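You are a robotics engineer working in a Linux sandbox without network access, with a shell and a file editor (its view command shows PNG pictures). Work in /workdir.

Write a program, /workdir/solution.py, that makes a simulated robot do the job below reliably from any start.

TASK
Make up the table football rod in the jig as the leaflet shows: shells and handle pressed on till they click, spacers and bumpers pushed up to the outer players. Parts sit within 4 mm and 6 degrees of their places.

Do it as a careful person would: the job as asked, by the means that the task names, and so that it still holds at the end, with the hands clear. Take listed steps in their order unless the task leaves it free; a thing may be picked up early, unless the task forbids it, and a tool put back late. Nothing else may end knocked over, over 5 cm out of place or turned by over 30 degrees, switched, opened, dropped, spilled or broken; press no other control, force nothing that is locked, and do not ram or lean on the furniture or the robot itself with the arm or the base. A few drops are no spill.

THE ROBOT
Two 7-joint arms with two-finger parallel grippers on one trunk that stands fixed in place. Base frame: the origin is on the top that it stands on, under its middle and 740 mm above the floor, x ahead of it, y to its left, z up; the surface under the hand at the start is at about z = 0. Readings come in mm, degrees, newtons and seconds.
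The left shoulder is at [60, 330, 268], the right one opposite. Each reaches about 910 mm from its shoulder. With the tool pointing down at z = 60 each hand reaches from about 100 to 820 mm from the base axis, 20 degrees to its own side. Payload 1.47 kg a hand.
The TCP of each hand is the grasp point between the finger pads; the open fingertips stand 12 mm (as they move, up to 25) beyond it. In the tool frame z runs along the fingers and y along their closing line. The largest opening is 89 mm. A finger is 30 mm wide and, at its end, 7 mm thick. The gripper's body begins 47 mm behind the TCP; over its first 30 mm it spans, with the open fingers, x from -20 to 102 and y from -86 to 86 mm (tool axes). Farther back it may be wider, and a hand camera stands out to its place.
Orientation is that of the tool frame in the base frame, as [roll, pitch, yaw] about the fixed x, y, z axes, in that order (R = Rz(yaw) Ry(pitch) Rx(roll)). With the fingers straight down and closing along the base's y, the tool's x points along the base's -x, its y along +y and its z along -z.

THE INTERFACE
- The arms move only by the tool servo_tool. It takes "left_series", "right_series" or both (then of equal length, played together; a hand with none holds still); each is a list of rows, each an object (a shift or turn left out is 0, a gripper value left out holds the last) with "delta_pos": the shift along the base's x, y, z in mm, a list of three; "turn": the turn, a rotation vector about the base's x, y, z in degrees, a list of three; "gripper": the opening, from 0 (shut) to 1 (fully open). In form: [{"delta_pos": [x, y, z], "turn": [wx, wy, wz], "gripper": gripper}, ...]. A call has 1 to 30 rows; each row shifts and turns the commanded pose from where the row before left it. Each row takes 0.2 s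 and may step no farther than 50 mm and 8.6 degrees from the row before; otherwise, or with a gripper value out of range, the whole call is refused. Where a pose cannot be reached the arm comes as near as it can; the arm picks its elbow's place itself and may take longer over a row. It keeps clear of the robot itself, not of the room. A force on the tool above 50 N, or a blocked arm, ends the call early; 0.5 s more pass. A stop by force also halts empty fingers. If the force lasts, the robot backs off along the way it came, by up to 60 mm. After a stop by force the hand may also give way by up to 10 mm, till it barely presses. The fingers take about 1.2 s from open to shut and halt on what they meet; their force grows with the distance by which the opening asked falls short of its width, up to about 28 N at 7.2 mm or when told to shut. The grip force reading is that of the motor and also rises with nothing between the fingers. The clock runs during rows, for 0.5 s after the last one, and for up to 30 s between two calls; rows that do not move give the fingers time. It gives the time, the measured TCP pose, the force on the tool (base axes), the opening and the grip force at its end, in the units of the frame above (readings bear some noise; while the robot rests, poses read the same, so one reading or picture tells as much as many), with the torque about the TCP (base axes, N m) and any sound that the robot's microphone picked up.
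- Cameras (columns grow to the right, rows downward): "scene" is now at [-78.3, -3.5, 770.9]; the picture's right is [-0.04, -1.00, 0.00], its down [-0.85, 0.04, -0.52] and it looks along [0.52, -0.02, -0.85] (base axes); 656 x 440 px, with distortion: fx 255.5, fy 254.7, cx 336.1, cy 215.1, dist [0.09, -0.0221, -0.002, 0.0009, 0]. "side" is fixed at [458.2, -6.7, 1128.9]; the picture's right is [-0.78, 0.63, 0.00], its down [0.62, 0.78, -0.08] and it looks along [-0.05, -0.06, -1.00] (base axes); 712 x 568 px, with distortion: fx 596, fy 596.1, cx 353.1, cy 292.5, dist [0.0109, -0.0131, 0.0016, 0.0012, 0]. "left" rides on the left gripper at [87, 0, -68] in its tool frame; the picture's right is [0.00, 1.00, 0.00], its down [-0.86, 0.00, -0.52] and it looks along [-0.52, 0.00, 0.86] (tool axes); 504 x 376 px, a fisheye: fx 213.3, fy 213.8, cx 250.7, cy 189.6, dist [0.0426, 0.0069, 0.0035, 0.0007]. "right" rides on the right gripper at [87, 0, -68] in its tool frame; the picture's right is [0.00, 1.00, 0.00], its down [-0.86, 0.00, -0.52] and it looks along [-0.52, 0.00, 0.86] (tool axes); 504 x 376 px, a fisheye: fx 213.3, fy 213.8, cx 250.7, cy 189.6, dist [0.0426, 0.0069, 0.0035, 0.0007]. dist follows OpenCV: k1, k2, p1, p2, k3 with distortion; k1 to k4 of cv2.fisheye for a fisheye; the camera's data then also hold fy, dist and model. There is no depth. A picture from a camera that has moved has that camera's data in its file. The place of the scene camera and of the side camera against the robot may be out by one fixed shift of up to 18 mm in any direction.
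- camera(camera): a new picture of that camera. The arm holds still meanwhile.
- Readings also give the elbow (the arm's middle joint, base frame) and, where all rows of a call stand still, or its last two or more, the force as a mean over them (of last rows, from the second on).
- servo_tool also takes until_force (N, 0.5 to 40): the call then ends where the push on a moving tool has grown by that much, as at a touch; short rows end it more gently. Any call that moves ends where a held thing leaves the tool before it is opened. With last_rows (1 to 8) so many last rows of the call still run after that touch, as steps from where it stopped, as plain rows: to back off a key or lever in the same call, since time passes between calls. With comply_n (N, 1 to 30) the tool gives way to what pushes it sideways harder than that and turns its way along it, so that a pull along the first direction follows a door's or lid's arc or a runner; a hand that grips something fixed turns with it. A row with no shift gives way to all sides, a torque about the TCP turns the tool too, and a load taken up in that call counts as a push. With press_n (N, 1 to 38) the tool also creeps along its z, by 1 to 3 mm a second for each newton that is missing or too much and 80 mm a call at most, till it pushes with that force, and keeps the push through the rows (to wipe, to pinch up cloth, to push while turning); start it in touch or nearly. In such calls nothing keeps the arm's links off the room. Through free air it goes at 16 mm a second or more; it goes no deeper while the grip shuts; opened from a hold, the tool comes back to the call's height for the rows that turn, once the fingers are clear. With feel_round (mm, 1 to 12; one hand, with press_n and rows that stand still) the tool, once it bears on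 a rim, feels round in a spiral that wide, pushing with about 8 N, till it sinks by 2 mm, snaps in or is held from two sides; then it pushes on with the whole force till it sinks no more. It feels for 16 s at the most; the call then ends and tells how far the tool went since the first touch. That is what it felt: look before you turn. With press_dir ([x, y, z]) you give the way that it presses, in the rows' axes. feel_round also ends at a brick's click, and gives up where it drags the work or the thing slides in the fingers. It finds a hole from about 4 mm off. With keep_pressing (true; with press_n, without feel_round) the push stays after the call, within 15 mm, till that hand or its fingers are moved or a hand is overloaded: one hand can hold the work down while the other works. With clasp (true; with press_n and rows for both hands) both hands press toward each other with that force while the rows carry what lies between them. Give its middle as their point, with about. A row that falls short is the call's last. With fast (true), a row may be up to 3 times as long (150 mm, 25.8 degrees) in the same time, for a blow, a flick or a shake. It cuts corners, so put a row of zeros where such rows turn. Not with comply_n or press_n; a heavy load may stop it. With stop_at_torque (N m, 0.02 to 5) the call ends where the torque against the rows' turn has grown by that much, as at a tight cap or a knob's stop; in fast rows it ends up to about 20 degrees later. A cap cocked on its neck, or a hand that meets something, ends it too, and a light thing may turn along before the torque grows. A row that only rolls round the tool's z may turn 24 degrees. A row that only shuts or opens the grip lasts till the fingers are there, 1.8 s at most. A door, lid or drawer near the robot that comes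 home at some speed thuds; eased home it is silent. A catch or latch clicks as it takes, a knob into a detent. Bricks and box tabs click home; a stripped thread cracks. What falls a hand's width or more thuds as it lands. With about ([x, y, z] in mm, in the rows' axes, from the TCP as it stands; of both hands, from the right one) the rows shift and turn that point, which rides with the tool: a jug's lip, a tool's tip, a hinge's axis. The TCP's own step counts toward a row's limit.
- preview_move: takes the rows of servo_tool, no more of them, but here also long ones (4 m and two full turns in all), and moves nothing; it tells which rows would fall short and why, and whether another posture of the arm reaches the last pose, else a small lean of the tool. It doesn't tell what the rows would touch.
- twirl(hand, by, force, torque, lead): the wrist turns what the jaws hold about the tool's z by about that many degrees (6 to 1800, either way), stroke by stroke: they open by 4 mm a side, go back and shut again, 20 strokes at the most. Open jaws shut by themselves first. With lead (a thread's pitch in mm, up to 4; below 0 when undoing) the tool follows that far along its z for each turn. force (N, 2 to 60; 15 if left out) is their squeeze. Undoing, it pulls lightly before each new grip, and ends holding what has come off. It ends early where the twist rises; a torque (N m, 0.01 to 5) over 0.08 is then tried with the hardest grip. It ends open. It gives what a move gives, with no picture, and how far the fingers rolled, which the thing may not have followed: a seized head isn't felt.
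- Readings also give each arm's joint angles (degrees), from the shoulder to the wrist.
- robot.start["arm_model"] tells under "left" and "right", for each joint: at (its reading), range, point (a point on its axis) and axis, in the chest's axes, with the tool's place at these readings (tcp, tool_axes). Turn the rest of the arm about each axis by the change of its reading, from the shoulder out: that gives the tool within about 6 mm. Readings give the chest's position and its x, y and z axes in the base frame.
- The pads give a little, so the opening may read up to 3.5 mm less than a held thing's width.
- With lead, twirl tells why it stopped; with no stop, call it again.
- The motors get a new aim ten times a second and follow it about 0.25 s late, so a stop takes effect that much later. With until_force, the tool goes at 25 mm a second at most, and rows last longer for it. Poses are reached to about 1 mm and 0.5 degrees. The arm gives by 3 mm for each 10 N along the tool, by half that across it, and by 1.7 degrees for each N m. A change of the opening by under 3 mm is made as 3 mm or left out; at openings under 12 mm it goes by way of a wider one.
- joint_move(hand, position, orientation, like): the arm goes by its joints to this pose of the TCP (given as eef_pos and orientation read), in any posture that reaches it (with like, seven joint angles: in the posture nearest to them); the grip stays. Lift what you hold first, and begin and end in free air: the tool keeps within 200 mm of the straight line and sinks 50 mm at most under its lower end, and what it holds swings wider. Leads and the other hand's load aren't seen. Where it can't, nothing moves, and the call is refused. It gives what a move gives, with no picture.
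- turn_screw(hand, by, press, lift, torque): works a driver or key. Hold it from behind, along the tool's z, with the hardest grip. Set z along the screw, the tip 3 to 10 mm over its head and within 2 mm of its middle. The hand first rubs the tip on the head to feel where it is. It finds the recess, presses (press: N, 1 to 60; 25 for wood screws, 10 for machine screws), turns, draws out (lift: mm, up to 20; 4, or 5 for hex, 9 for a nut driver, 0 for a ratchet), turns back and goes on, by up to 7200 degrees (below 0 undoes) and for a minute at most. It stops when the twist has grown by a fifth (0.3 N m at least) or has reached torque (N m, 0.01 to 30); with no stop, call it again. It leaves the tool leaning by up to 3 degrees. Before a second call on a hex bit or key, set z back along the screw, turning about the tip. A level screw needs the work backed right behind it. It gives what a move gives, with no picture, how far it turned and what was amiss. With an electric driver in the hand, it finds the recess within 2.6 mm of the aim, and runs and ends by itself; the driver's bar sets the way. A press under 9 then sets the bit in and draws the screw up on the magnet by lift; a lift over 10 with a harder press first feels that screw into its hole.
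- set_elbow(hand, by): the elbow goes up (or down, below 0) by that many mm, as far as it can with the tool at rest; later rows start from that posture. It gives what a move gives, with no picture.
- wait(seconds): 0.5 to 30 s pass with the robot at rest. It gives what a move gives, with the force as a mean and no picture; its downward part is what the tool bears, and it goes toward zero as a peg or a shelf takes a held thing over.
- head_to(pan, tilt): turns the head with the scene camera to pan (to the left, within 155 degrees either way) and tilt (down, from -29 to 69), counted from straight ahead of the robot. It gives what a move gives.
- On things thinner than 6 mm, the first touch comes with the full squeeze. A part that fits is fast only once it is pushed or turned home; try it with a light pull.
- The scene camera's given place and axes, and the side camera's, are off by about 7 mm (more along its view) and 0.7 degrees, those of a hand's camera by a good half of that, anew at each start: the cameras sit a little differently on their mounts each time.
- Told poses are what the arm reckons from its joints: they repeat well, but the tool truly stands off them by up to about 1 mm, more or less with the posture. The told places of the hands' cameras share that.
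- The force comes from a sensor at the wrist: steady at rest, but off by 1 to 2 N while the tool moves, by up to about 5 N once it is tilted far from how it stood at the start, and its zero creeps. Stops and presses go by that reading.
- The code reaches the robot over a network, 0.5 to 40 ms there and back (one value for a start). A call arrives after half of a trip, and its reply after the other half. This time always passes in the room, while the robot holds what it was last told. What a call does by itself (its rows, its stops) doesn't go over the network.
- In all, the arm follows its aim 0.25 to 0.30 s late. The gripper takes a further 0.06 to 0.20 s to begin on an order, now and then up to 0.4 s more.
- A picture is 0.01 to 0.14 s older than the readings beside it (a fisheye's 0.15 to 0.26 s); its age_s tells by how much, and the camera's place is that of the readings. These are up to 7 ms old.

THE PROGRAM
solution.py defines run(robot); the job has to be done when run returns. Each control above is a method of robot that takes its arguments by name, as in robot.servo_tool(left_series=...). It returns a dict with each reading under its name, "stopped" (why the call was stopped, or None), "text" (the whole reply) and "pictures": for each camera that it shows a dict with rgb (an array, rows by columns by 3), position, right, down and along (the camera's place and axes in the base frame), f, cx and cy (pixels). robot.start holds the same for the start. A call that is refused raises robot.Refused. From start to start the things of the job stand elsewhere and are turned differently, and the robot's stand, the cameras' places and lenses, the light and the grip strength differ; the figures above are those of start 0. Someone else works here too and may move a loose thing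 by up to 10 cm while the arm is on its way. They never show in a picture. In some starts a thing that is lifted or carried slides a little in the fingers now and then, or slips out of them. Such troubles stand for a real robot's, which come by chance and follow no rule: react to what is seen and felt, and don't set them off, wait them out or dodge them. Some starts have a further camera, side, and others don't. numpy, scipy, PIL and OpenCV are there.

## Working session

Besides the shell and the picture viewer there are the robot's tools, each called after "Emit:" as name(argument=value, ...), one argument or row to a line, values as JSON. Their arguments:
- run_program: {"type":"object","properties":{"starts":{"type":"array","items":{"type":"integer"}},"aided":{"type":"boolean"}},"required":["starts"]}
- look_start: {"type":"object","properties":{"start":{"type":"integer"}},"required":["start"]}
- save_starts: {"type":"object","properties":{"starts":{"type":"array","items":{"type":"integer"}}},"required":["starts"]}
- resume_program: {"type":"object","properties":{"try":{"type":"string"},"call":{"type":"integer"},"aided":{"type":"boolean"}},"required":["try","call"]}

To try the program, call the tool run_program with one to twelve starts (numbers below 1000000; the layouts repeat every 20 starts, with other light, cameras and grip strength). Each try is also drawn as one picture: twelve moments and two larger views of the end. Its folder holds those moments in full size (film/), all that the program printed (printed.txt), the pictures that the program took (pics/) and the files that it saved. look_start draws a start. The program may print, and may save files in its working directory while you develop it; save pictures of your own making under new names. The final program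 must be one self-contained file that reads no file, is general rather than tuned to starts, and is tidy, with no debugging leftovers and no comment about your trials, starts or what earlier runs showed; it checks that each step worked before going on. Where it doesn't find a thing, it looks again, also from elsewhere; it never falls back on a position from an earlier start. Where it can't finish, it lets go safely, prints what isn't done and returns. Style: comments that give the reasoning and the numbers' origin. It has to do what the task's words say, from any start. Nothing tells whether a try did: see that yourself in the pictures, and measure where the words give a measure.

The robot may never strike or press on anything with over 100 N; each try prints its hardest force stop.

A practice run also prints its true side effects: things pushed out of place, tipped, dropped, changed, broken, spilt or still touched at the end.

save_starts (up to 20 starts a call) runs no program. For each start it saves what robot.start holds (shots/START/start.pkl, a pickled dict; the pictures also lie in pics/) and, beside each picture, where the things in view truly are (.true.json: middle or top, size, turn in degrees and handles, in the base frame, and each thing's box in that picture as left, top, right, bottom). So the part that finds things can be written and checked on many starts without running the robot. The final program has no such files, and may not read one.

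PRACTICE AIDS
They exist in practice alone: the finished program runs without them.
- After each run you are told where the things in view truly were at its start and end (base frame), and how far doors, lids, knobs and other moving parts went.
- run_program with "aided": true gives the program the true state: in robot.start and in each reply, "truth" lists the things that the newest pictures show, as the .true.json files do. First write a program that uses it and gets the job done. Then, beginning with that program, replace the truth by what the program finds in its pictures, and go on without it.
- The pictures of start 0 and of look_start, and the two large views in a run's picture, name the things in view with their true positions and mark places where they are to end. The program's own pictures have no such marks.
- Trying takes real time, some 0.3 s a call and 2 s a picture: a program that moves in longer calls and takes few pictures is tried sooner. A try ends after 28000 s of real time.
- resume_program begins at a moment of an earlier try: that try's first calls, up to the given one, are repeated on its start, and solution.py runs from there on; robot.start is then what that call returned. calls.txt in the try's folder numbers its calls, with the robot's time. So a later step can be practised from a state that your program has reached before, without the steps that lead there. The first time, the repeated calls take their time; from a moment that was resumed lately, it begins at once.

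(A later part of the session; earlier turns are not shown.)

Emit:
run_program(
  starts=[81,82,84,85,86,87,91,93,94,96,97,98],
  aided=true,
)

```text
start 81: the program ran to its end; ended at 1061 s after 572 calls; force stops 0; side effects: none; picture: runs/034_start81/film.png
truly, at the start (base frame, mm): player back shell middle [492.0, 222.0, 10.0], turned -104.0 degrees; player back shell middle [415.0, 314.0, 10.0], turned 52.0 degrees; player back shell middle [132.0, 165.0, 10.0], turned -58.0 degrees; steel rod middle [319.0, -124.0, 30.0], turned -2.0 degrees; nylon spacer middle [422.0, 81.0, 22.0], turned 86.0 degrees; rubber bumper middle [418.0, 26.0, 25.0], turned 86.0 degrees; nylon spacer middle [401.0, -194.0, 22.0], turned 86.0 degrees; rubber bumper middle [397.0, -248.0, 25.0], turned 86.0 degrees; player front shell middle [292.0, -335.0, 7.0], turned 97.0 degrees; player front shell middle [479.0, -464.0, 7.0], turned 106.0 degrees; player front shell middle [237.0, -629.0, 7.0], turned 4.0 degrees; rod handle middle [409.0, -86.0, 27.0], turned -94.0 degrees; leaflet middle [587.0, -130.0, 133.0], turned -88.0 degrees; grooved batten middle [409.0, -84.0, 6.0], turned -94.0 degrees; rod rest middle [320.0, -122.0, 16.0], turned -92.0 degrees
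truly, at the end (base frame, mm): player back shell middle [191.0, -239.0, 34.0], turned -90.0 degrees; player back shell middle [191.0, -90.0, 34.0], turned -90.0 degrees; player back shell middle [190.0, 59.0, 34.0], turned -90.0 degrees; steel rod middle [205.0, -123.0, 38.0], turned 0.0 degrees; nylon spacer middle [422.0, 81.0, 22.0], turned 86.0 degrees; rubber bumper middle [418.0, 26.0, 25.0], turned 86.0 degrees; nylon spacer middle [401.0, -194.0, 22.0], turned 86.0 degrees; rubber bumper middle [397.0, -248.0, 25.0], turned 86.0 degrees; player front shell middle [190.0, 59.0, 45.0], turned -90.0 degrees; player front shell middle [191.0, -239.0, 45.0], turned -90.0 degrees; player front shell middle [190.0, -90.0, 45.0], turned -90.0 degrees; rod handle middle [409.0, -86.0, 27.0], turned -94.0 degrees
CRASH (planned stop: shells done)

start 82: the program ran to its end; ended at 2082 s after 1074 calls; force stops 0; side effects: none; picture: runs/034_start82/film.png
truly, at the start (base frame, mm): player back shell middle [287.0, 316.0, 10.0], turned -79.0 degrees; player back shell middle [452.0, 284.0, 10.0], turned 36.0 degrees; player back shell middle [160.0, 237.0, 10.0], turned -100.0 degrees; steel rod middle [331.0, -19.0, 30.0], turned 1.0 degrees; nylon spacer middle [428.0, 123.0, 22.0], turned 90.0 degrees; rubber bumper middle [427.0, 68.0, 25.0], turned 90.0 degrees; nylon spacer middle [427.0, -152.0, 22.0], turned 90.0 degrees; rubber bumper middle [427.0, -207.0, 25.0], turned 90.0 degrees; player front shell middle [419.0, -409.0, 7.0], turned -38.0 degrees; player front shell middle [225.0, -324.0, 7.0], turned 157.0 degrees; player front shell middle [249.0, -593.0, 7.0], turned 84.0 degrees; rod handle middle [427.0, -44.0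, 27.0], turned -90.0 degrees; leaflet middle [577.0, -30.0, 133.0], turned -94.0 degrees; grooved batten middle [427.0, -42.0, 6.0], turned -90.0 degrees; rod rest middle [331.0, -17.0, 16.0], turned -89.0 degrees
truly, at the end (base frame, mm): player back shell middle [191.0, -40.0, 34.0], turned -90.0 degrees; player back shell middle [191.0, -190.0, 34.0], turned -90.0 degrees; player back shell middle [191.0, 110.0, 34.0], turned -90.0 degrees; steel rod middle [206.0, -72.0, 38.0], turned 0.0 degrees; nylon spacer middle [428.0, 123.0, 22.0], turned 90.0 degrees; rubber bumper middle [427.0, 68.0, 25.0], turned 90.0 degrees; nylon spacer middle [427.0, -152.0, 22.0], turned 90.0 degrees; rubber bumper middle [427.0, -207.0, 25.0], turned 90.0 degrees; player front shell middle [191.0, 110.0, 45.0], turned -90.0 degrees; player front shell middle [191.0, -190.0, 45.0], turned -90.0 degrees; player front shell middle [191.0, -40.0, 45.0], turned -90.0 degrees; rod handle middle [427.0, -44.0, 27.0], turned -90.0 degrees
CRASH (planned stop: shells done)

start 84: the program ran to its end; ended at 1348 s after 715 calls; force stops 0; side effects: none; picture: runs/034_start84/film.png
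truly, at the start (base frame, mm): player back shell middle [520.0, 152.0, 10.0], turned 57.0 degrees; player back shell middle [338.0, 237.0, 10.0], turned 91.0 degrees; player back shell middle [480.0, 273.0, 10.0], turned -84.0 degrees; steel rod middle [355.0, -118.0, 30.0], turned -1.0 degrees; nylon spacer middle [448.0, 58.0, 22.0], turned 92.0 degrees; rubber bumper middle [451.0, 3.0, 25.0], turned 92.0 degrees; nylon spacer middle [459.0, -217.0, 22.0], turned 92.0 degrees; rubber bumper middle [461.0, -272.0, 25.0], turned 92.0 degrees; player front shell middle [266.0, -511.0, 7.0], turned -71.0 degrees; player front shell middle [340.0, -343.0, 7.0], turned -154.0 degrees; player front shell middle [444.0, -572.0, 7.0], turned -123.0 degrees; rod handle middle [455.0, -109.0, 27.0], turned -88.0 degrees; leaflet middle [619.0, -200.0, 133.0], turned -84.0 degrees; rod rest middle [356.0, -115.0, 16.0], turned -91.0 degrees; grooved batten middle [455.0, -107.0, 6.0], turned -88.0 degrees
truly, at the end (base frame, mm): player back shell middle [241.0, -239.0, 34.0], turned -90.0 degrees; player back shell middle [240.0, 59.0, 34.0], turned -90.0 degrees; player back shell middle [241.0, -89.0, 34.0], turned -90.0 degrees; steel rod middle [256.0, -122.0, 38.0], turned 0.0 degrees; nylon spacer middle [448.0, 58.0, 22.0], turned 92.0 degrees; rubber bumper middle [451.0, 3.0, 25.0], turned 92.0 degrees; nylon spacer middle [459.0, -217.0, 22.0], turned 92.0 degrees; rubber bumper middle [461.0, -272.0, 25.0], turned 92.0 degrees; player front shell middle [241.0, -239.0, 45.0], turned -90.0 degrees; player front shell middle [240.0, 59.0, 45.0], turned -90.0 degrees; player front shell middle [240.0, -89.0, 45.0], turned -90.0 degrees; rod handle middle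 [455.0, -109.0, 27.0], turned -88.0 degrees
CRASH (planned stop: shells done)

start 85: the program ran to its end; ended at 803 s after 445 calls; force stops 0; side effects: none; picture: runs/034_start85/film.png
truly, at the start (base frame, mm): player back shell middle [161.0, 148.0, 10.0], turned -96.0 degrees; player back shell middle [251.0, 360.0, 10.0], turned 51.0 degrees; player back shell middle [290.0, 237.0, 10.0], turned -59.0 degrees; steel rod middle [327.0, -111.0, 30.0], turned 1.0 degrees; nylon spacer middle [391.0, 102.0, 22.0], turned 95.0 degrees; rubber bumper middle [396.0, 47.0, 25.0], turned 95.0 degrees; nylon spacer middle [415.0, -172.0, 22.0], turned 95.0 degrees; rubber bumper middle [420.0, -227.0, 25.0], turned 95.0 degrees; player front shell middle [311.0, -362.0, 7.0], turned -144.0 degrees; player front shell middle [446.0, -503.0, 7.0], turned 146.0 degrees; player front shell middle [223.0, -525.0, 7.0], turned 61.0 degrees; rod handle middle [406.0, -64.0, 27.0], turned -85.0 degrees; leaflet middle [558.0, -157.0, 133.0], turned -89.0 degrees; grooved batten middle [405.0, -62.0, 6.0], turned -85.0 degrees; rod rest middle [328.0, -109.0, 16.0], turned -89.0 degrees
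truly, at the end (base frame, mm): player back shell middle [191.0, -89.0, 34.0], turned -90.0 degrees; player back shell middle [191.0, -240.0, 34.0], turned -90.0 degrees; player back shell middle [190.0, 60.0, 34.0], turned -90.0 degrees; steel rod middle [205.0, -123.0, 38.0], turned 0.0 degrees; nylon spacer middle [391.0, 102.0, 22.0], turned 95.0 degrees; rubber bumper middle [396.0, 47.0, 25.0], turned 95.0 degrees; nylon spacer middle [415.0, -172.0, 22.0], turned 95.0 degrees; rubber bumper middle [420.0, -227.0, 25.0], turned 95.0 degrees; player front shell middle [191.0, -240.0, 45.0], turned -90.0 degrees; player front shell middle [190.0, -89.0, 45.0], turned -90.0 degrees; player front shell middle [190.0, 60.0, 45.0], turned -90.0 degrees; rod handle middle [406.0, -64.0, 27.0], turned -85.0 degrees
CRASH (planned stop: shells done)

start 86: the program ran to its end; ended at 872 s after 489 calls; force stops 1, the hardest at 50 N; side effects: none; picture: runs/034_start86/film.png
truly, at the start (base frame, mm): player back shell middle [188.0, 269.0, 10.0], turned 59.0 degrees; player back shell middle [481.0, 239.0, 10.0], turned -99.0 degrees; player back shell middle [498.0, 339.0, 10.0], turned 147.0 degrees; steel rod middle [352.0, -18.0, 30.0], turned -2.0 degrees; nylon spacer middle [462.0, 115.0, 22.0], turned 96.0 degrees; rubber bumper middle [468.0, 60.0, 25.0], turned 96.0 degrees; nylon spacer middle [491.0, -158.0, 22.0], turned 96.0 degrees; rubber bumper middle [497.0, -213.0, 25.0], turned 96.0 degrees; player front shell middle [488.0, -326.0, 7.0], turned -109.0 degrees; player front shell middle [290.0, -309.0, 7.0], turned 106.0 degrees; player front shell middle [307.0, -415.0, 7.0], turned -151.0 degrees; rod handle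 middle [480.0, -51.0, 27.0], turned -84.0 degrees; leaflet middle [647.0, -25.0, 133.0], turned -92.0 degrees; rod rest middle [353.0, -16.0, 16.0], turned -92.0 degrees; grooved batten middle [480.0, -49.0, 6.0], turned -84.0 degrees
truly, at the end (base frame, mm): player back shell middle [241.0, 160.0, 34.0], turned -90.0 degrees; player back shell middle [240.0, -140.0, 34.0], turned -90.0 degrees; player back shell middle [240.0, 9.0, 34.0], turned -90.0 degrees; steel rod middle [255.0, -22.0, 38.0], turned 0.0 degrees; nylon spacer middle [462.0, 115.0, 22.0], turned 96.0 degrees; rubber bumper middle [468.0, 60.0, 25.0], turned 96.0 degrees; nylon spacer middle [491.0, -158.0, 22.0], turned 96.0 degrees; rubber bumper middle [497.0, -213.0, 25.0], turned 96.0 degrees; player front shell middle [241.0, 160.0, 45.0], turned -90.0 degrees; player front shell middle [240.0, 9.0, 45.0], turned -90.0 degrees; player front shell middle [240.0, -140.0, 45.0], turned -90.0 degrees; rod handle middle [480.0, -51.0, 27.0], turned -84.0 degrees
CRASH (planned stop: shells done)

start 87: the program ran to its end; ended at 1030 s after 537 calls; force stops 0; side effects: none; picture: runs/034_start87/film.png
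truly, at the start (base frame, mm): player back shell middle [450.0, 331.0, 10.0], turned -87.0 degrees; player back shell middle [315.0, 190.0, 10.0], turned -89.0 degrees; player back shell middle [194.0, 330.0, 10.0], turned 64.0 degrees; steel rod middle [357.0, -169.0, 30.0], turned 0.0 degrees; nylon spacer middle [420.0, 6.0, 22.0], turned 90.0 degrees; rubber bumper middle [419.0, -49.0, 25.0], turned 90.0 degrees; nylon spacer middle [418.0, -269.0, 22.0], turned 90.0 degrees; rubber bumper middle [418.0, -324.0, 25.0], turned 90.0 degrees; player front shell middle [419.0, -443.0, 7.0], turned -134.0 degrees; player front shell middle [343.0, -643.0, 7.0], turned -142.0 degrees; player front shell middle [292.0, -462.0, 7.0], turned -116.0 degrees; rod handle middle [419.0, -161.0, 27.0], turned -90.0 degrees; grooved batten middle [419.0, -159.0, 6.0], turned -90.0 degrees; leaflet middle [610.0, -233.0, 133.0], turned -95.0 degrees; rod rest middle [357.0, -166.0, 16.0], turned -90.0 degrees
truly, at the end (base frame, mm): player back shell middle [241.0, -239.0, 34.0], turned -90.0 degrees; player back shell middle [241.0, 59.0, 34.0], turned -90.0 degrees; player back shell middle [241.0, -89.0, 34.0], turned -90.0 degrees; steel rod middle [256.0, -123.0, 38.0], turned 0.0 degrees; nylon spacer middle [420.0, 6.0, 22.0], turned 5.0 degrees; rubber bumper middle [419.0, -49.0, 25.0], turned 180.0 degrees; nylon spacer middle [418.0, -269.0, 22.0], turned 180.0 degrees; rubber bumper middle [418.0, -324.0, 25.0], turned 180.0 degrees; player front shell middle [241.0, 59.0, 45.0], turned -90.0 degrees; player front shell middle [241.0, -89.0, 45.0], turned -90.0 degrees; player front shell middle [241.0, -239.0, 45.0], turned -90.0 degrees; rod handle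 middle [419.0, -161.0, 27.0], turned -94.0 degrees
CRASH (planned stop: shells done)

start 91: the program ran to its end; ended at 1013 s after 563 calls; force stops 0; side effects: none; picture: runs/034_start91/film.png
truly, at the start (base frame, mm): player back shell middle [403.0, 352.0, 10.0], turned 0.0 degrees; player back shell middle [219.0, 186.0, 10.0], turned -36.0 degrees; player back shell middle [477.0, 184.0, 10.0], turned -97.0 degrees; steel rod middle [352.0, -82.0, 30.0], turned -1.0 degrees; nylon spacer middle [448.0, 52.0, 22.0], turned 86.0 degrees; rubber bumper middle [444.0, -2.0, 25.0], turned 86.0 degrees; nylon spacer middle [429.0, -222.0, 22.0], turned 86.0 degrees; rubber bumper middle [425.0, -277.0, 25.0], turned 86.0 degrees; player front shell middle [182.0, -397.0, 7.0], turned 133.0 degrees; player front shell middle [454.0, -506.0, 7.0], turned -89.0 degrees; player front shell middle [438.0, -591.0, 7.0], turned -88.0 degrees; rod handle middle [437.0, -114.0, 27.0], turned -94.0 degrees; leaflet middle [634.0, -234.0, 133.0], turned -96.0 degrees; rod rest middle [353.0, -79.0, 16.0], turned -91.0 degrees; grooved batten middle [437.0, -112.0, 6.0], turned -94.0 degrees
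truly, at the end (base frame, mm): player back shell middle [241.0, 60.0, 34.0], turned -90.0 degrees; player back shell middle [241.0, -89.0, 34.0], turned -90.0 degrees; player back shell middle [241.0, -240.0, 34.0], turned -90.0 degrees; steel rod middle [256.0, -123.0, 38.0], turned 0.0 degrees; nylon spacer middle [448.0, 52.0, 22.0], turned 86.0 degrees; rubber bumper middle [444.0, -2.0, 25.0], turned 86.0 degrees; nylon spacer middle [429.0, -222.0, 22.0], turned 86.0 degrees; rubber bumper middle [425.0, -277.0, 25.0], turned 86.0 degrees; player front shell middle [240.0, -240.0, 45.0], turned -91.0 degrees; player front shell middle [241.0, 60.0, 45.0], turned -90.0 degrees; player front shell middle [241.0, -89.0, 45.0], turned -90.0 degrees; rod handle middle [437.0, -114.0, 27.0], turned -94.0 degrees
CRASH (planned stop: shells done)

start 93: the program ran to its end; ended at 1056 s after 555 calls; force stops 0; side effects: none; picture: runs/034_start93/film.png
truly, at the start (base frame, mm): player back shell middle [338.0, 488.0, 10.0], turned -103.0 degrees; player back shell middle [236.0, 391.0, 10.0], turned -73.0 degrees; player back shell middle [351.0, 233.0, 10.0], turned 79.0 degrees; steel rod middle [350.0, -77.0, 30.0], turned -2.0 degrees; nylon spacer middle [439.0, 147.0, 22.0], turned 87.0 degrees; rubber bumper middle [436.0, 92.0, 25.0], turned 87.0 degrees; nylon spacer middle [425.0, -128.0, 22.0], turned 87.0 degrees; rubber bumper middle [423.0, -182.0, 25.0], turned 87.0 degrees; player front shell middle [452.0, -276.0, 7.0], turned 100.0 degrees; player front shell middle [252.0, -453.0, 7.0], turned 94.0 degrees; player front shell middle [416.0, -444.0, 7.0], turned -171.0 degrees; rod handle middle [431.0,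 -20.0, 27.0], turned -93.0 degrees; leaflet middle [628.0, 10.0, 133.0], turned -98.0 degrees; rod rest middle [350.0, -74.0, 16.0], turned -92.0 degrees; grooved batten middle [431.0, -18.0, 6.0], turned -93.0 degrees
truly, at the end (base frame, mm): player back shell middle [240.0, 9.0, 34.0], turned -90.0 degrees; player back shell middle [241.0, 160.0, 34.0], turned -90.0 degrees; player back shell middle [241.0, -140.0, 34.0], turned -90.0 degrees; steel rod middle [256.0, -23.0, 38.0], turned 0.0 degrees; nylon spacer middle [439.0, 147.0, 22.0], turned 87.0 degrees; rubber bumper middle [436.0, 92.0, 25.0], turned 87.0 degrees; nylon spacer middle [425.0, -128.0, 22.0], turned 87.0 degrees; rubber bumper middle [423.0, -182.0, 25.0], turned 87.0 degrees; player front shell middle [240.0, 9.0, 45.0], turned -90.0 degrees; player front shell middle [241.0, -140.0, 45.0], turned -90.0 degrees; player front shell middle [241.0, 160.0, 45.0], turned -90.0 degrees; rod handle middle [431.0, -20.0, 27.0], turned -93.0 degrees
CRASH (planned stop: shells done)

start 94: the program ran to its end; ended at 3609 s after 1707 calls; force stops 0; side effects: none; picture: runs/034_start94/film.png
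truly, at the start (base frame, mm): player back shell middle [184.0, 418.0, 10.0], turned 67.0 degrees; player back shell middle [443.0, 444.0, 10.0], turned 79.0 degrees; player back shell middle [515.0, 296.0, 10.0], turned -86.0 degrees; steel rod middle [371.0, -13.0, 30.0], turned 5.0 degrees; nylon spacer middle [460.0, 122.0, 22.0], turned 90.0 degrees; rubber bumper middle [460.0, 67.0, 25.0], turned 90.0 degrees; nylon spacer middle [462.0, -153.0, 22.0], turned 90.0 degrees; rubber bumper middle [462.0, -208.0, 25.0], turned 90.0 degrees; player front shell middle [330.0, -345.0, 7.0], turned 97.0 degrees; player front shell middle [383.0, -418.0, 7.0], turned -92.0 degrees; player front shell middle [502.0, -454.0, 7.0], turned -2.0 degrees; rod handle middle [461.0, -46.0, 27.0], turned -90.0 degrees; rod rest middle [372.0, -11.0, 16.0], turned -85.0 degrees; leaflet middle [618.0, -29.0, 133.0], turned -94.0 degrees; grooved batten middle [461.0, -43.0, 6.0], turned -90.0 degrees
truly, at the end (base frame, mm): player back shell middle [142.0, 338.0, 10.0], turned -151.0 degrees; player back shell middle [240.0, 10.0, 34.0], turned -90.0 degrees; player back shell middle [240.0, -140.0, 34.0], turned -90.0 degrees; steel rod middle [371.0, -13.0, 30.0], turned 5.0 degrees; nylon spacer middle [460.0, 122.0, 22.0], turned 90.0 degrees; rubber bumper middle [460.0, 67.0, 25.0], turned 90.0 degrees; nylon spacer middle [462.0, -153.0, 22.0], turned 90.0 degrees; rubber bumper middle [462.0, -208.0, 25.0], turned 90.0 degrees; player front shell middle [330.0, -345.0, 7.0], turned 97.0 degrees; player front shell middle [383.0, -418.0, 7.0], turned -92.0 degrees; player front shell middle [502.0, -454.0, 7.0], turned -2.0 degrees; rod handle middle [461.0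, -46.0, 27.0], turned -90.0 degrees
Not done, or not made sure of: the left back shell, the rod,

start 96: the program ran to its end; ended at 1750 s after 901 calls; force stops 0; side effects: none; picture: runs/034_start96/film.png
truly, at the start (base frame, mm): player back shell middle [394.0, 198.0, 10.0], turned 26.0 degrees; player back shell middle [208.0, 387.0, 10.0], turned 157.0 degrees; player back shell middle [235.0, 242.0, 10.0], turned -96.0 degrees; steel rod middle [273.0, -109.0, 30.0], turned 3.0 degrees; nylon spacer middle [342.0, 42.0, 22.0], turned 94.0 degrees; rubber bumper middle [346.0, -13.0, 25.0], turned 94.0 degrees; nylon spacer middle [361.0, -233.0, 22.0], turned 94.0 degrees; rubber bumper middle [365.0, -288.0, 25.0], turned 94.0 degrees; player front shell middle [274.0, -396.0, 7.0], turned 55.0 degrees; player front shell middle [435.0, -424.0, 7.0], turned 55.0 degrees; player front shell middle [390.0, -592.0, 7.0], turned -151.0 degrees; rod handle middle [353.0, -125.0, 27.0], turned -86.0 degrees; leaflet middle [529.0, -124.0, 133.0], turned -92.0 degrees; grooved batten middle [353.0, -123.0, 6.0], turned -86.0 degrees; rod rest middle [273.0, -106.0, 16.0], turned -87.0 degrees
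truly, at the end (base frame, mm): player back shell middle [141.0, -189.0, 34.0], turned -90.0 degrees; player back shell middle [140.0, 109.0, 34.0], turned -90.0 degrees; player back shell middle [141.0, -39.0, 34.0], turned -90.0 degrees; steel rod middle [156.0, -72.0, 38.0], turned -180.0 degrees; nylon spacer middle [342.0, 42.0, 22.0], turned 94.0 degrees; rubber bumper middle [346.0, -13.0, 25.0], turned 94.0 degrees; nylon spacer middle [361.0, -233.0, 22.0], turned 94.0 degrees; rubber bumper middle [365.0, -288.0, 25.0], turned 94.0 degrees; player front shell middle [140.0, 109.0, 45.0], turned -90.0 degrees; player front shell middle [141.0, -39.0, 45.0], turned -90.0 degrees; player front shell middle [141.0, -189.0, 45.0], turned -90.0 degrees; rod handle middle [353.0, -125.0, 27.0], turned -86.0 degrees
CRASH (planned stop: shells done)

start 97: the program ran to its end; ended at 276 s after 190 calls; force stops 0; side effects: none; picture: runs/034_start97/film.png
truly, at the start (base frame, mm): player back shell middle [152.0, 583.0, 10.0], turned 112.0 degrees; player back shell middle [263.0, 477.0, 10.0], turned -164.0 degrees; player back shell middle [407.0, 533.0, 10.0], turned 84.0 degrees; steel rod middle [374.0, 133.0, 30.0], turned -2.0 degrees; nylon spacer middle [457.0, 349.0, 22.0], turned 90.0 degrees; rubber bumper middle [457.0, 294.0, 25.0], turned 90.0 degrees; nylon spacer middle [458.0, 74.0, 22.0], turned 90.0 degrees; rubber bumper middle [458.0, 19.0, 25.0], turned 90.0 degrees; player front shell middle [344.0, -393.0, 7.0], turned 65.0 degrees; player front shell middle [397.0, -185.0, 7.0], turned 12.0 degrees; player front shell middle [224.0, -236.0, 7.0], turned -140.0 degrees; rod handle middle [457.0,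 182.0, 27.0], turned -90.0 degrees; leaflet middle [630.0, 161.0, 133.0], turned -84.0 degrees; grooved batten middle [457.0, 184.0, 6.0], turned -90.0 degrees; rod rest middle [374.0, 135.0, 16.0], turned -92.0 degrees
truly, at the end (base frame, mm): player back shell middle [152.0, 583.0, 10.0], turned 112.0 degrees; player back shell middle [263.0, 477.0, 10.0], turned -164.0 degrees; player back shell middle [407.0, 533.0, 10.0], turned 84.0 degrees; steel rod middle [374.0, 133.0, 30.0], turned -2.0 degrees; nylon spacer middle [457.0, 349.0, 22.0], turned 90.0 degrees; rubber bumper middle [457.0, 294.0, 25.0], turned 90.0 degrees; nylon spacer middle [458.0, 74.0, 22.0], turned 90.0 degrees; rubber bumper middle [458.0, 19.0, 25.0], turned 90.0 degrees; player front shell middle [344.0, -393.0, 7.0], turned 65.0 degrees; player front shell middle [397.0, -185.0, 7.0], turned 12.0 degrees; player front shell middle [224.0, -236.0, 7.0], turned -140.0 degrees; rod handle middle [457.0, 182.0, 27.0], turned -90.0 degrees; grooved batten middle [457.0, 184.0, 6.0], turned -90.0 degrees; rod rest middle [374.0, 135.0, 16.0], turned -92.0 degrees; leaflet middle [630.0, 161.0, 133.0], turned -84.0 degrees
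Not done, or not made sure of: the right back shell, the mid

start 98: the program ran to its end; ended at 1007 s after 551 calls; force stops 0; side effects: none; picture: runs/034_start98/film.png
truly, at the start (base frame, mm): player back shell middle [530.0, 160.0, 10.0], turned -4.0 degrees; player back shell middle [336.0, 159.0, 10.0], turned 121.0 degrees; player back shell middle [346.0, 295.0, 10.0], turned -88.0 degrees; steel rod middle [361.0, -209.0, 30.0], turned 1.0 degrees; nylon spacer middle [422.0, -26.0, 22.0], turned 93.0 degrees; rubber bumper middle [426.0, -81.0, 25.0], turned 93.0 degrees; nylon spacer middle [439.0, -301.0, 22.0], turned 93.0 degrees; rubber bumper middle [442.0, -356.0, 25.0], turned 93.0 degrees; player front shell middle [336.0, -530.0, 7.0], turned -154.0 degrees; player front shell middle [465.0, -662.0, 7.0], turned -48.0 degrees; player front shell middle [474.0, -493.0, 7.0], turned 140.0 degrees; rod handle middle [433.0, -193.0, 27.0], turned -87.0 degrees; leaflet middle [614.0, -141.0, 133.0], turned -98.0 degrees; grooved batten middle [432.0, -191.0, 6.0], turned -87.0 degrees; rod rest middle [362.0, -207.0, 16.0], turned -89.0 degrees
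truly, at the end (base frame, mm): player back shell middle [241.0, -291.0, 34.0], turned -90.0 degrees; player back shell middle [240.0, 9.0, 34.0], turned -90.0 degrees; player back shell middle [241.0, -139.0, 34.0], turned -90.0 degrees; steel rod middle [255.0, -173.0, 38.0], turned 0.0 degrees; nylon spacer middle [422.0, -26.0, 22.0], turned 93.0 degrees; rubber bumper middle [426.0, -81.0, 25.0], turned 93.0 degrees; nylon spacer middle [439.0, -301.0, 22.0], turned 93.0 degrees; rubber bumper middle [442.0, -356.0, 25.0], turned 93.0 degrees; player front shell middle [241.0, -291.0, 45.0], turned -90.0 degrees; player front shell middle [241.0, -139.0, 45.0], turned -90.0 degrees; player front shell middle [240.0, 9.0, 45.0], turned -90.0 degrees; rod handle middle [433.0, -193.0, 27.0], turned -87.0 degrees
CRASH (planned stop: shells done)
```

```bash
cd /workdir && ls && cat mk.sh && cat lg.sh && ./lg.sh 034_start97 | head -120
```

```text
dev
lg.sh
lst.py
mk.sh
pics
runs
shots
solution.py
src
src_v1
src_v2a
src_v2b
src_v2c
src_v2d
start0
tmp
#!/bin/bash
cd /workdir; if [ "$1" = final ]; then cat src/*.py > solution.py; else cat src/*.py dev/dbg.py $1 > solution.py; fi; (cd tmp; python3 -c "exec(open('../solution.py').read())")
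#!/bin/bash
# lg.sh run [width] -> filtered log (long tap series cut to 2)
sed -E 's/stops so far: [0-9]+, the hardest at [0-9]+ N ?//; s/; the commanded pose is now the measured one//' runs/$1/log.txt | grep -vE '! (servo_tool|joint_move|set_elbow|wait) *$' | sed -E 's/ +/ /g; s/\[ /[/g; s/ \]/]/g; s/-0\. /0 /g; s/([0-9])\.([] ])/\1\2/g; s/^(c[0-9]+) [0-9]+s/\1/; s/ shell//' | awk '/feel (lay|thread)/{n++; if(n>2){last=$0; next}} !/feel (lay|thread)/{if(n>2)print "  ..." n " " last; n=0} {print}' | cut -c1-${2:-150}
c60 ! servo_tool the right forearm leant on something, up to 50 N hardest press of base, trunk or arm so far: 48 N stopped in row 17 (right hand): the
c60 PRINT Setback: stopped in row 17 (right hand): the arm was blocked (forearm on something outside).
c61 ! servo_tool the right forearm leant on something, up to 12 N hardest press of base, trunk or arm so far: 48 N
c62 ! servo_tool the right forearm leant on something, up to 57 N hardest press of base, trunk or arm so far: 56 N stopped in row 4 (right hand): the 
c62 PRINT Setback: stopped in row 4 (right hand): the arm was blocked (forearm on something outside).
c63 ! servo_tool hardest press of base, trunk or arm so far: 56 N
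c64 ! servo_tool hardest press of base, trunk or arm so far: 56 N
c66 ! servo_tool hardest press of base, trunk or arm so far: 56 N
c67 ! servo_tool hardest press of base, trunk or arm so far: 56 N
c68 ! servo_tool the right forearm leant on something, up to 35 N hardest press of base, trunk or arm so far: 56 N stopped in row 5 (right hand): the 
c68 PRINT Setback: stopped in row 5 (right hand): the arm was blocked (forearm on something outside).
c69 ! servo_tool hardest press of base, trunk or arm so far: 56 N
c70 ! servo_tool hardest press of base, trunk or arm so far: 56 N
c71 ! servo_tool the right forearm leant on something, up to 22 N hardest press of base, trunk or arm so far: 56 N stopped in row 2 (right hand): the 
c71 PRINT Setback: stopped in row 2 (right hand): the arm was blocked (forearm on something outside).
c72 ! servo_tool hardest press of base, trunk or arm so far: 56 N
c73 ! servo_tool hardest press of base, trunk or arm so far: 56 N
c74 ! servo_tool hardest press of base, trunk or arm so far: 56 N
c76 ! servo_tool hardest press of base, trunk or arm so far: 56 N
c77 ! servo_tool hardest press of base, trunk or arm so far: 56 N
c78 ! servo_tool the right forearm leant on something, up to 48 N hardest press of base, trunk or arm so far: 56 N stopped in row 6 (right hand): the 
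c78 PRINT Setback: stopped in row 6 (right hand): the arm was blocked (forearm on something outside).
c79 ! servo_tool hardest press of base, trunk or arm so far: 56 N
c80 ! servo_tool hardest press of base, trunk or arm so far: 56 N
c81 ! servo_tool hardest press of base, trunk or arm so far: 56 N
c82 ! servo_tool hardest press of base, trunk or arm so far: 56 N
c84 ! servo_tool hardest press of base, trunk or arm so far: 56 N
c86 ! servo_tool hardest press of base, trunk or arm so far: 56 N
c89 ! servo_tool hardest press of base, trunk or arm so far: 56 N
c91 ! servo_tool hardest press of base, trunk or arm so far: 56 N
c92 ! servo_tool hardest press of base, trunk or arm so far: 56 N
c93 ! servo_tool the right forearm leant on something, up to 47 N hardest press of base, trunk or arm so far: 56 N stopped in row 6 (right hand): the 
c93 PRINT Setback: stopped in row 6 (right hand): the arm was blocked (forearm on something outside).
c94 ! servo_tool hardest press of base, trunk or arm so far: 56 N
c95 ! servo_tool hardest press of base, trunk or arm so far: 56 N
c96 ! servo_tool hardest press of base, trunk or arm so far: 56 N
c97 ! servo_tool the right forearm leant on something, up to 49 N hardest press of base, trunk or arm so far: 56 N stopped in row 3 (right hand): the 
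c97 PRINT Setback: stopped in row 3 (right hand): the arm was blocked (forearm on something outside).
c98 ! servo_tool hardest press of base, trunk or arm so far: 56 N
c99 ! servo_tool hardest press of base, trunk or arm so far: 56 N
c100 ! servo_tool the right forearm leant on something, up to 27 N hardest press of base, trunk or arm so far: 56 N stopped in row 2 (right hand): the
c100 PRINT Setback: stopped in row 2 (right hand): the arm was blocked (forearm on something outside).
c101 ! servo_tool hardest press of base, trunk or arm so far: 56 N
c102 ! servo_tool hardest press of base, trunk or arm so far: 56 N
c103 ! servo_tool hardest press of base, trunk or arm so far: 56 N
c105 ! servo_tool hardest press of base, trunk or arm so far: 56 N
c106 ! servo_tool hardest press of base, trunk or arm so far: 56 N
c108 ! servo_tool hardest press of base, trunk or arm so far: 56 N
c110 ! servo_tool hardest press of base, trunk or arm so far: 56 N
c111 ! servo_tool hardest press of base, trunk or arm so far: 56 N
c113 ! servo_tool hardest press of base, trunk or arm so far: 56 N
c114 ! servo_tool the right forearm leant on something, up to 15 N hardest press of base, trunk or arm so far: 56 N stopped in row 7 (right hand): the
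c114 PRINT Setback: stopped in row 7 (right hand): the arm was blocked.
c115 ! servo_tool the right forearm leant on something, up to 13 N hardest press of base, trunk or arm so far: 56 N
c116 ! servo_tool the right forearm leant on something, up to 12 N hardest press of base, trunk or arm so far: 56 N
c117 ! servo_tool the right forearm leant on something, up to 17 N hardest press of base, trunk or arm so far: 56 N
c118 ! servo_tool the right forearm leant on something, up to 81 N hardest press of base, trunk or arm so far: 72 N stopped in row 2 (right hand): the
c118 PRINT Setback: stopped in row 2 (right hand): the arm was blocked (forearm on something outside).
c119 ! servo_tool hardest press of base, trunk or arm so far: 72 N
c120 ! servo_tool hardest press of base, trunk or arm so far: 72 N
c121 ! servo_tool the right forearm leant on something, up to 39 N hardest press of base, trunk or arm so far: 72 N stopped in row 2 (right hand): the
c121 PRINT Setback: stopped in row 2 (right hand): the arm was blocked (forearm on something outside).
c122 ! servo_tool hardest press of base, trunk or arm so far: 72 N
c123 ! servo_tool hardest press of base, trunk or arm so far: 72 N
c124 ! servo_tool hardest press of base, trunk or arm so far: 72 N
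c126 ! servo_tool hardest press of base, trunk or arm so far: 72 N
c127 ! servo_tool hardest press of base, trunk or arm so far: 72 N
c128 ! servo_tool the right forearm leant on something, up to 23 N hardest press of base, trunk or arm so far: 72 N stopped in row 6 (right hand): the
c128 PRINT Setback: stopped in row 6 (right hand): the arm was blocked (forearm on something outside).
c129 ! servo_tool the right forearm leant on something, up to 15 N hardest press of base, trunk or arm so far: 72 N
c130 ! servo_tool the right forearm leant on something, up to 12 N hardest press of base, trunk or arm so far: 72 N
c131 ! servo_tool the right forearm leant on something, up to 23 N hardest press of base, trunk or arm so far: 72 N
c132 ! servo_tool the right forearm leant on something, up to 43 N hardest press of base, trunk or arm so far: 72 N stopped in row 2 (right hand): the
c132 PRINT Setback: stopped in row 2 (right hand): the arm was blocked (forearm on something outside).
c133 ! servo_tool hardest press of base, trunk or arm so far: 72 N
c134 ! servo_tool hardest press of base, trunk or arm so far: 72 N
c135 ! servo_tool hardest press of base, trunk or arm so far: 72 N
c136 ! servo_tool the right forearm leant on something, up to 34 N hardest press of base, trunk or arm so far: 72 N stopped in row 2 (right hand): the
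c136 PRINT Setback: stopped in row 2 (right hand): the arm was blocked (forearm on something outside).
c137 ! servo_tool hardest press of base, trunk or arm so far: 72 N
c138 ! servo_tool hardest press of base, trunk or arm so far: 72 N
c139 ! servo_tool hardest press of base, trunk or arm so far: 72 N
c140 ! servo_tool hardest press of base, trunk or arm so far: 72 N
c142 ! servo_tool hardest press of base, trunk or arm so far: 72 N
c143 ! servo_tool hardest press of base, trunk or arm so far: 72 N
c144 ! servo_tool hardest press of base, trunk or arm so far: 72 N
c147 ! servo_tool hardest press of base, trunk or arm so far: 72 N
c149 ! servo_tool the right forearm leant on something, up to 40 N hardest press of base, trunk or arm so far: 72 N stopped in row 13 (right hand): th
c149 PRINT Setback: stopped in row 13 (right hand): the arm was blocked (forearm on something outside).
c150 ! servo_tool hardest press of base, trunk or arm so far: 72 N
c151 ! servo_tool hardest press of base, trunk or arm so far: 72 N
c152 ! servo_tool hardest press of base, trunk or arm so far: 72 N
c153 ! servo_tool the right forearm leant on something, up to 62 N hardest press of base, trunk or arm so far: 72 N stopped in row 2 (right hand): the
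c153 PRINT Setback: stopped in row 2 (right hand): the arm was blocked (forearm on something outside).
c154 ! servo_tool hardest press of base, trunk or arm so far: 72 N
c155 ! servo_tool hardest press of base, trunk or arm so far: 72 N
c156 ! servo_tool hardest press of base, trunk or arm so far: 72 N
c158 ! servo_tool hardest press of base, trunk or arm so far: 72 N
c159 ! servo_tool hardest press of base, trunk or arm so far: 72 N
c161 ! servo_tool hardest press of base, trunk or arm so far: 72 N
c163 ! servo_tool hardest press of base, trunk or arm so far: 72 N
c165 ! servo_tool hardest press of base, trunk or arm so far: 72 N
c166 ! servo_tool the right forearm leant on something, up to 43 N hardest press of base, trunk or arm so far: 72 N stopped in row 6 (right hand): the
c166 PRINT Setback: stopped in row 6 (right hand): the arm was blocked (forearm on something outside).
c167 ! servo_tool hardest press of base, trunk or arm so far: 72 N
c168 ! servo_tool hardest press of base, trunk or arm so far: 72 N
c169 ! servo_tool hardest press of base, trunk or arm so far: 72 N
c170 ! servo_tool the right forearm leant on something, up to 45 N hardest press of base, trunk or arm so far: 72 N stopped in row 3 (right hand): the
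c170 PRINT Setback: stopped in row 3 (right hand): the arm was blocked (forearm on something outside).
c171 ! servo_tool hardest press of base, trunk or arm so far: 72 N
c172 ! servo_tool hardest press of base, trunk or arm so far: 72 N
c173 ! servo_tool hardest press of base, trunk or arm so far: 72 N
c175 ! servo_tool hardest press of base, trunk or arm so far: 72 N
c176 ! servo_tool hardest press of base, trunk or arm so far: 72 N
c178 ! servo_tool hardest press of base, trunk or arm so far: 72 N
c181 ! servo_tool hardest press of base, trunk or arm so far: 72 N
c183 ! servo_tool hardest press of base, trunk or arm so far: 72 N
c184 ! servo_tool the right forearm leant on something, up to 51 N hardest press of base, trunk or arm so far: 72 N stopped in row 6 (right hand): the
c184 PRINT Setback: stopped in row 6 (right hand): the arm was blocked (forearm on something outside).
c185 ! servo_tool the right forearm leant on something, up to 16 N hardest press of base, trunk or arm so far: 72 N
```

```bash
cd /workdir && wc -l src/*.py
```

```text
   114 src/a_head.py
   255 src/b_shapes.py
   442 src/c_vision.py
   227 src/d_arm.py
   460 src/e_plan.py
   589 src/f_job.py
  2087 total
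```

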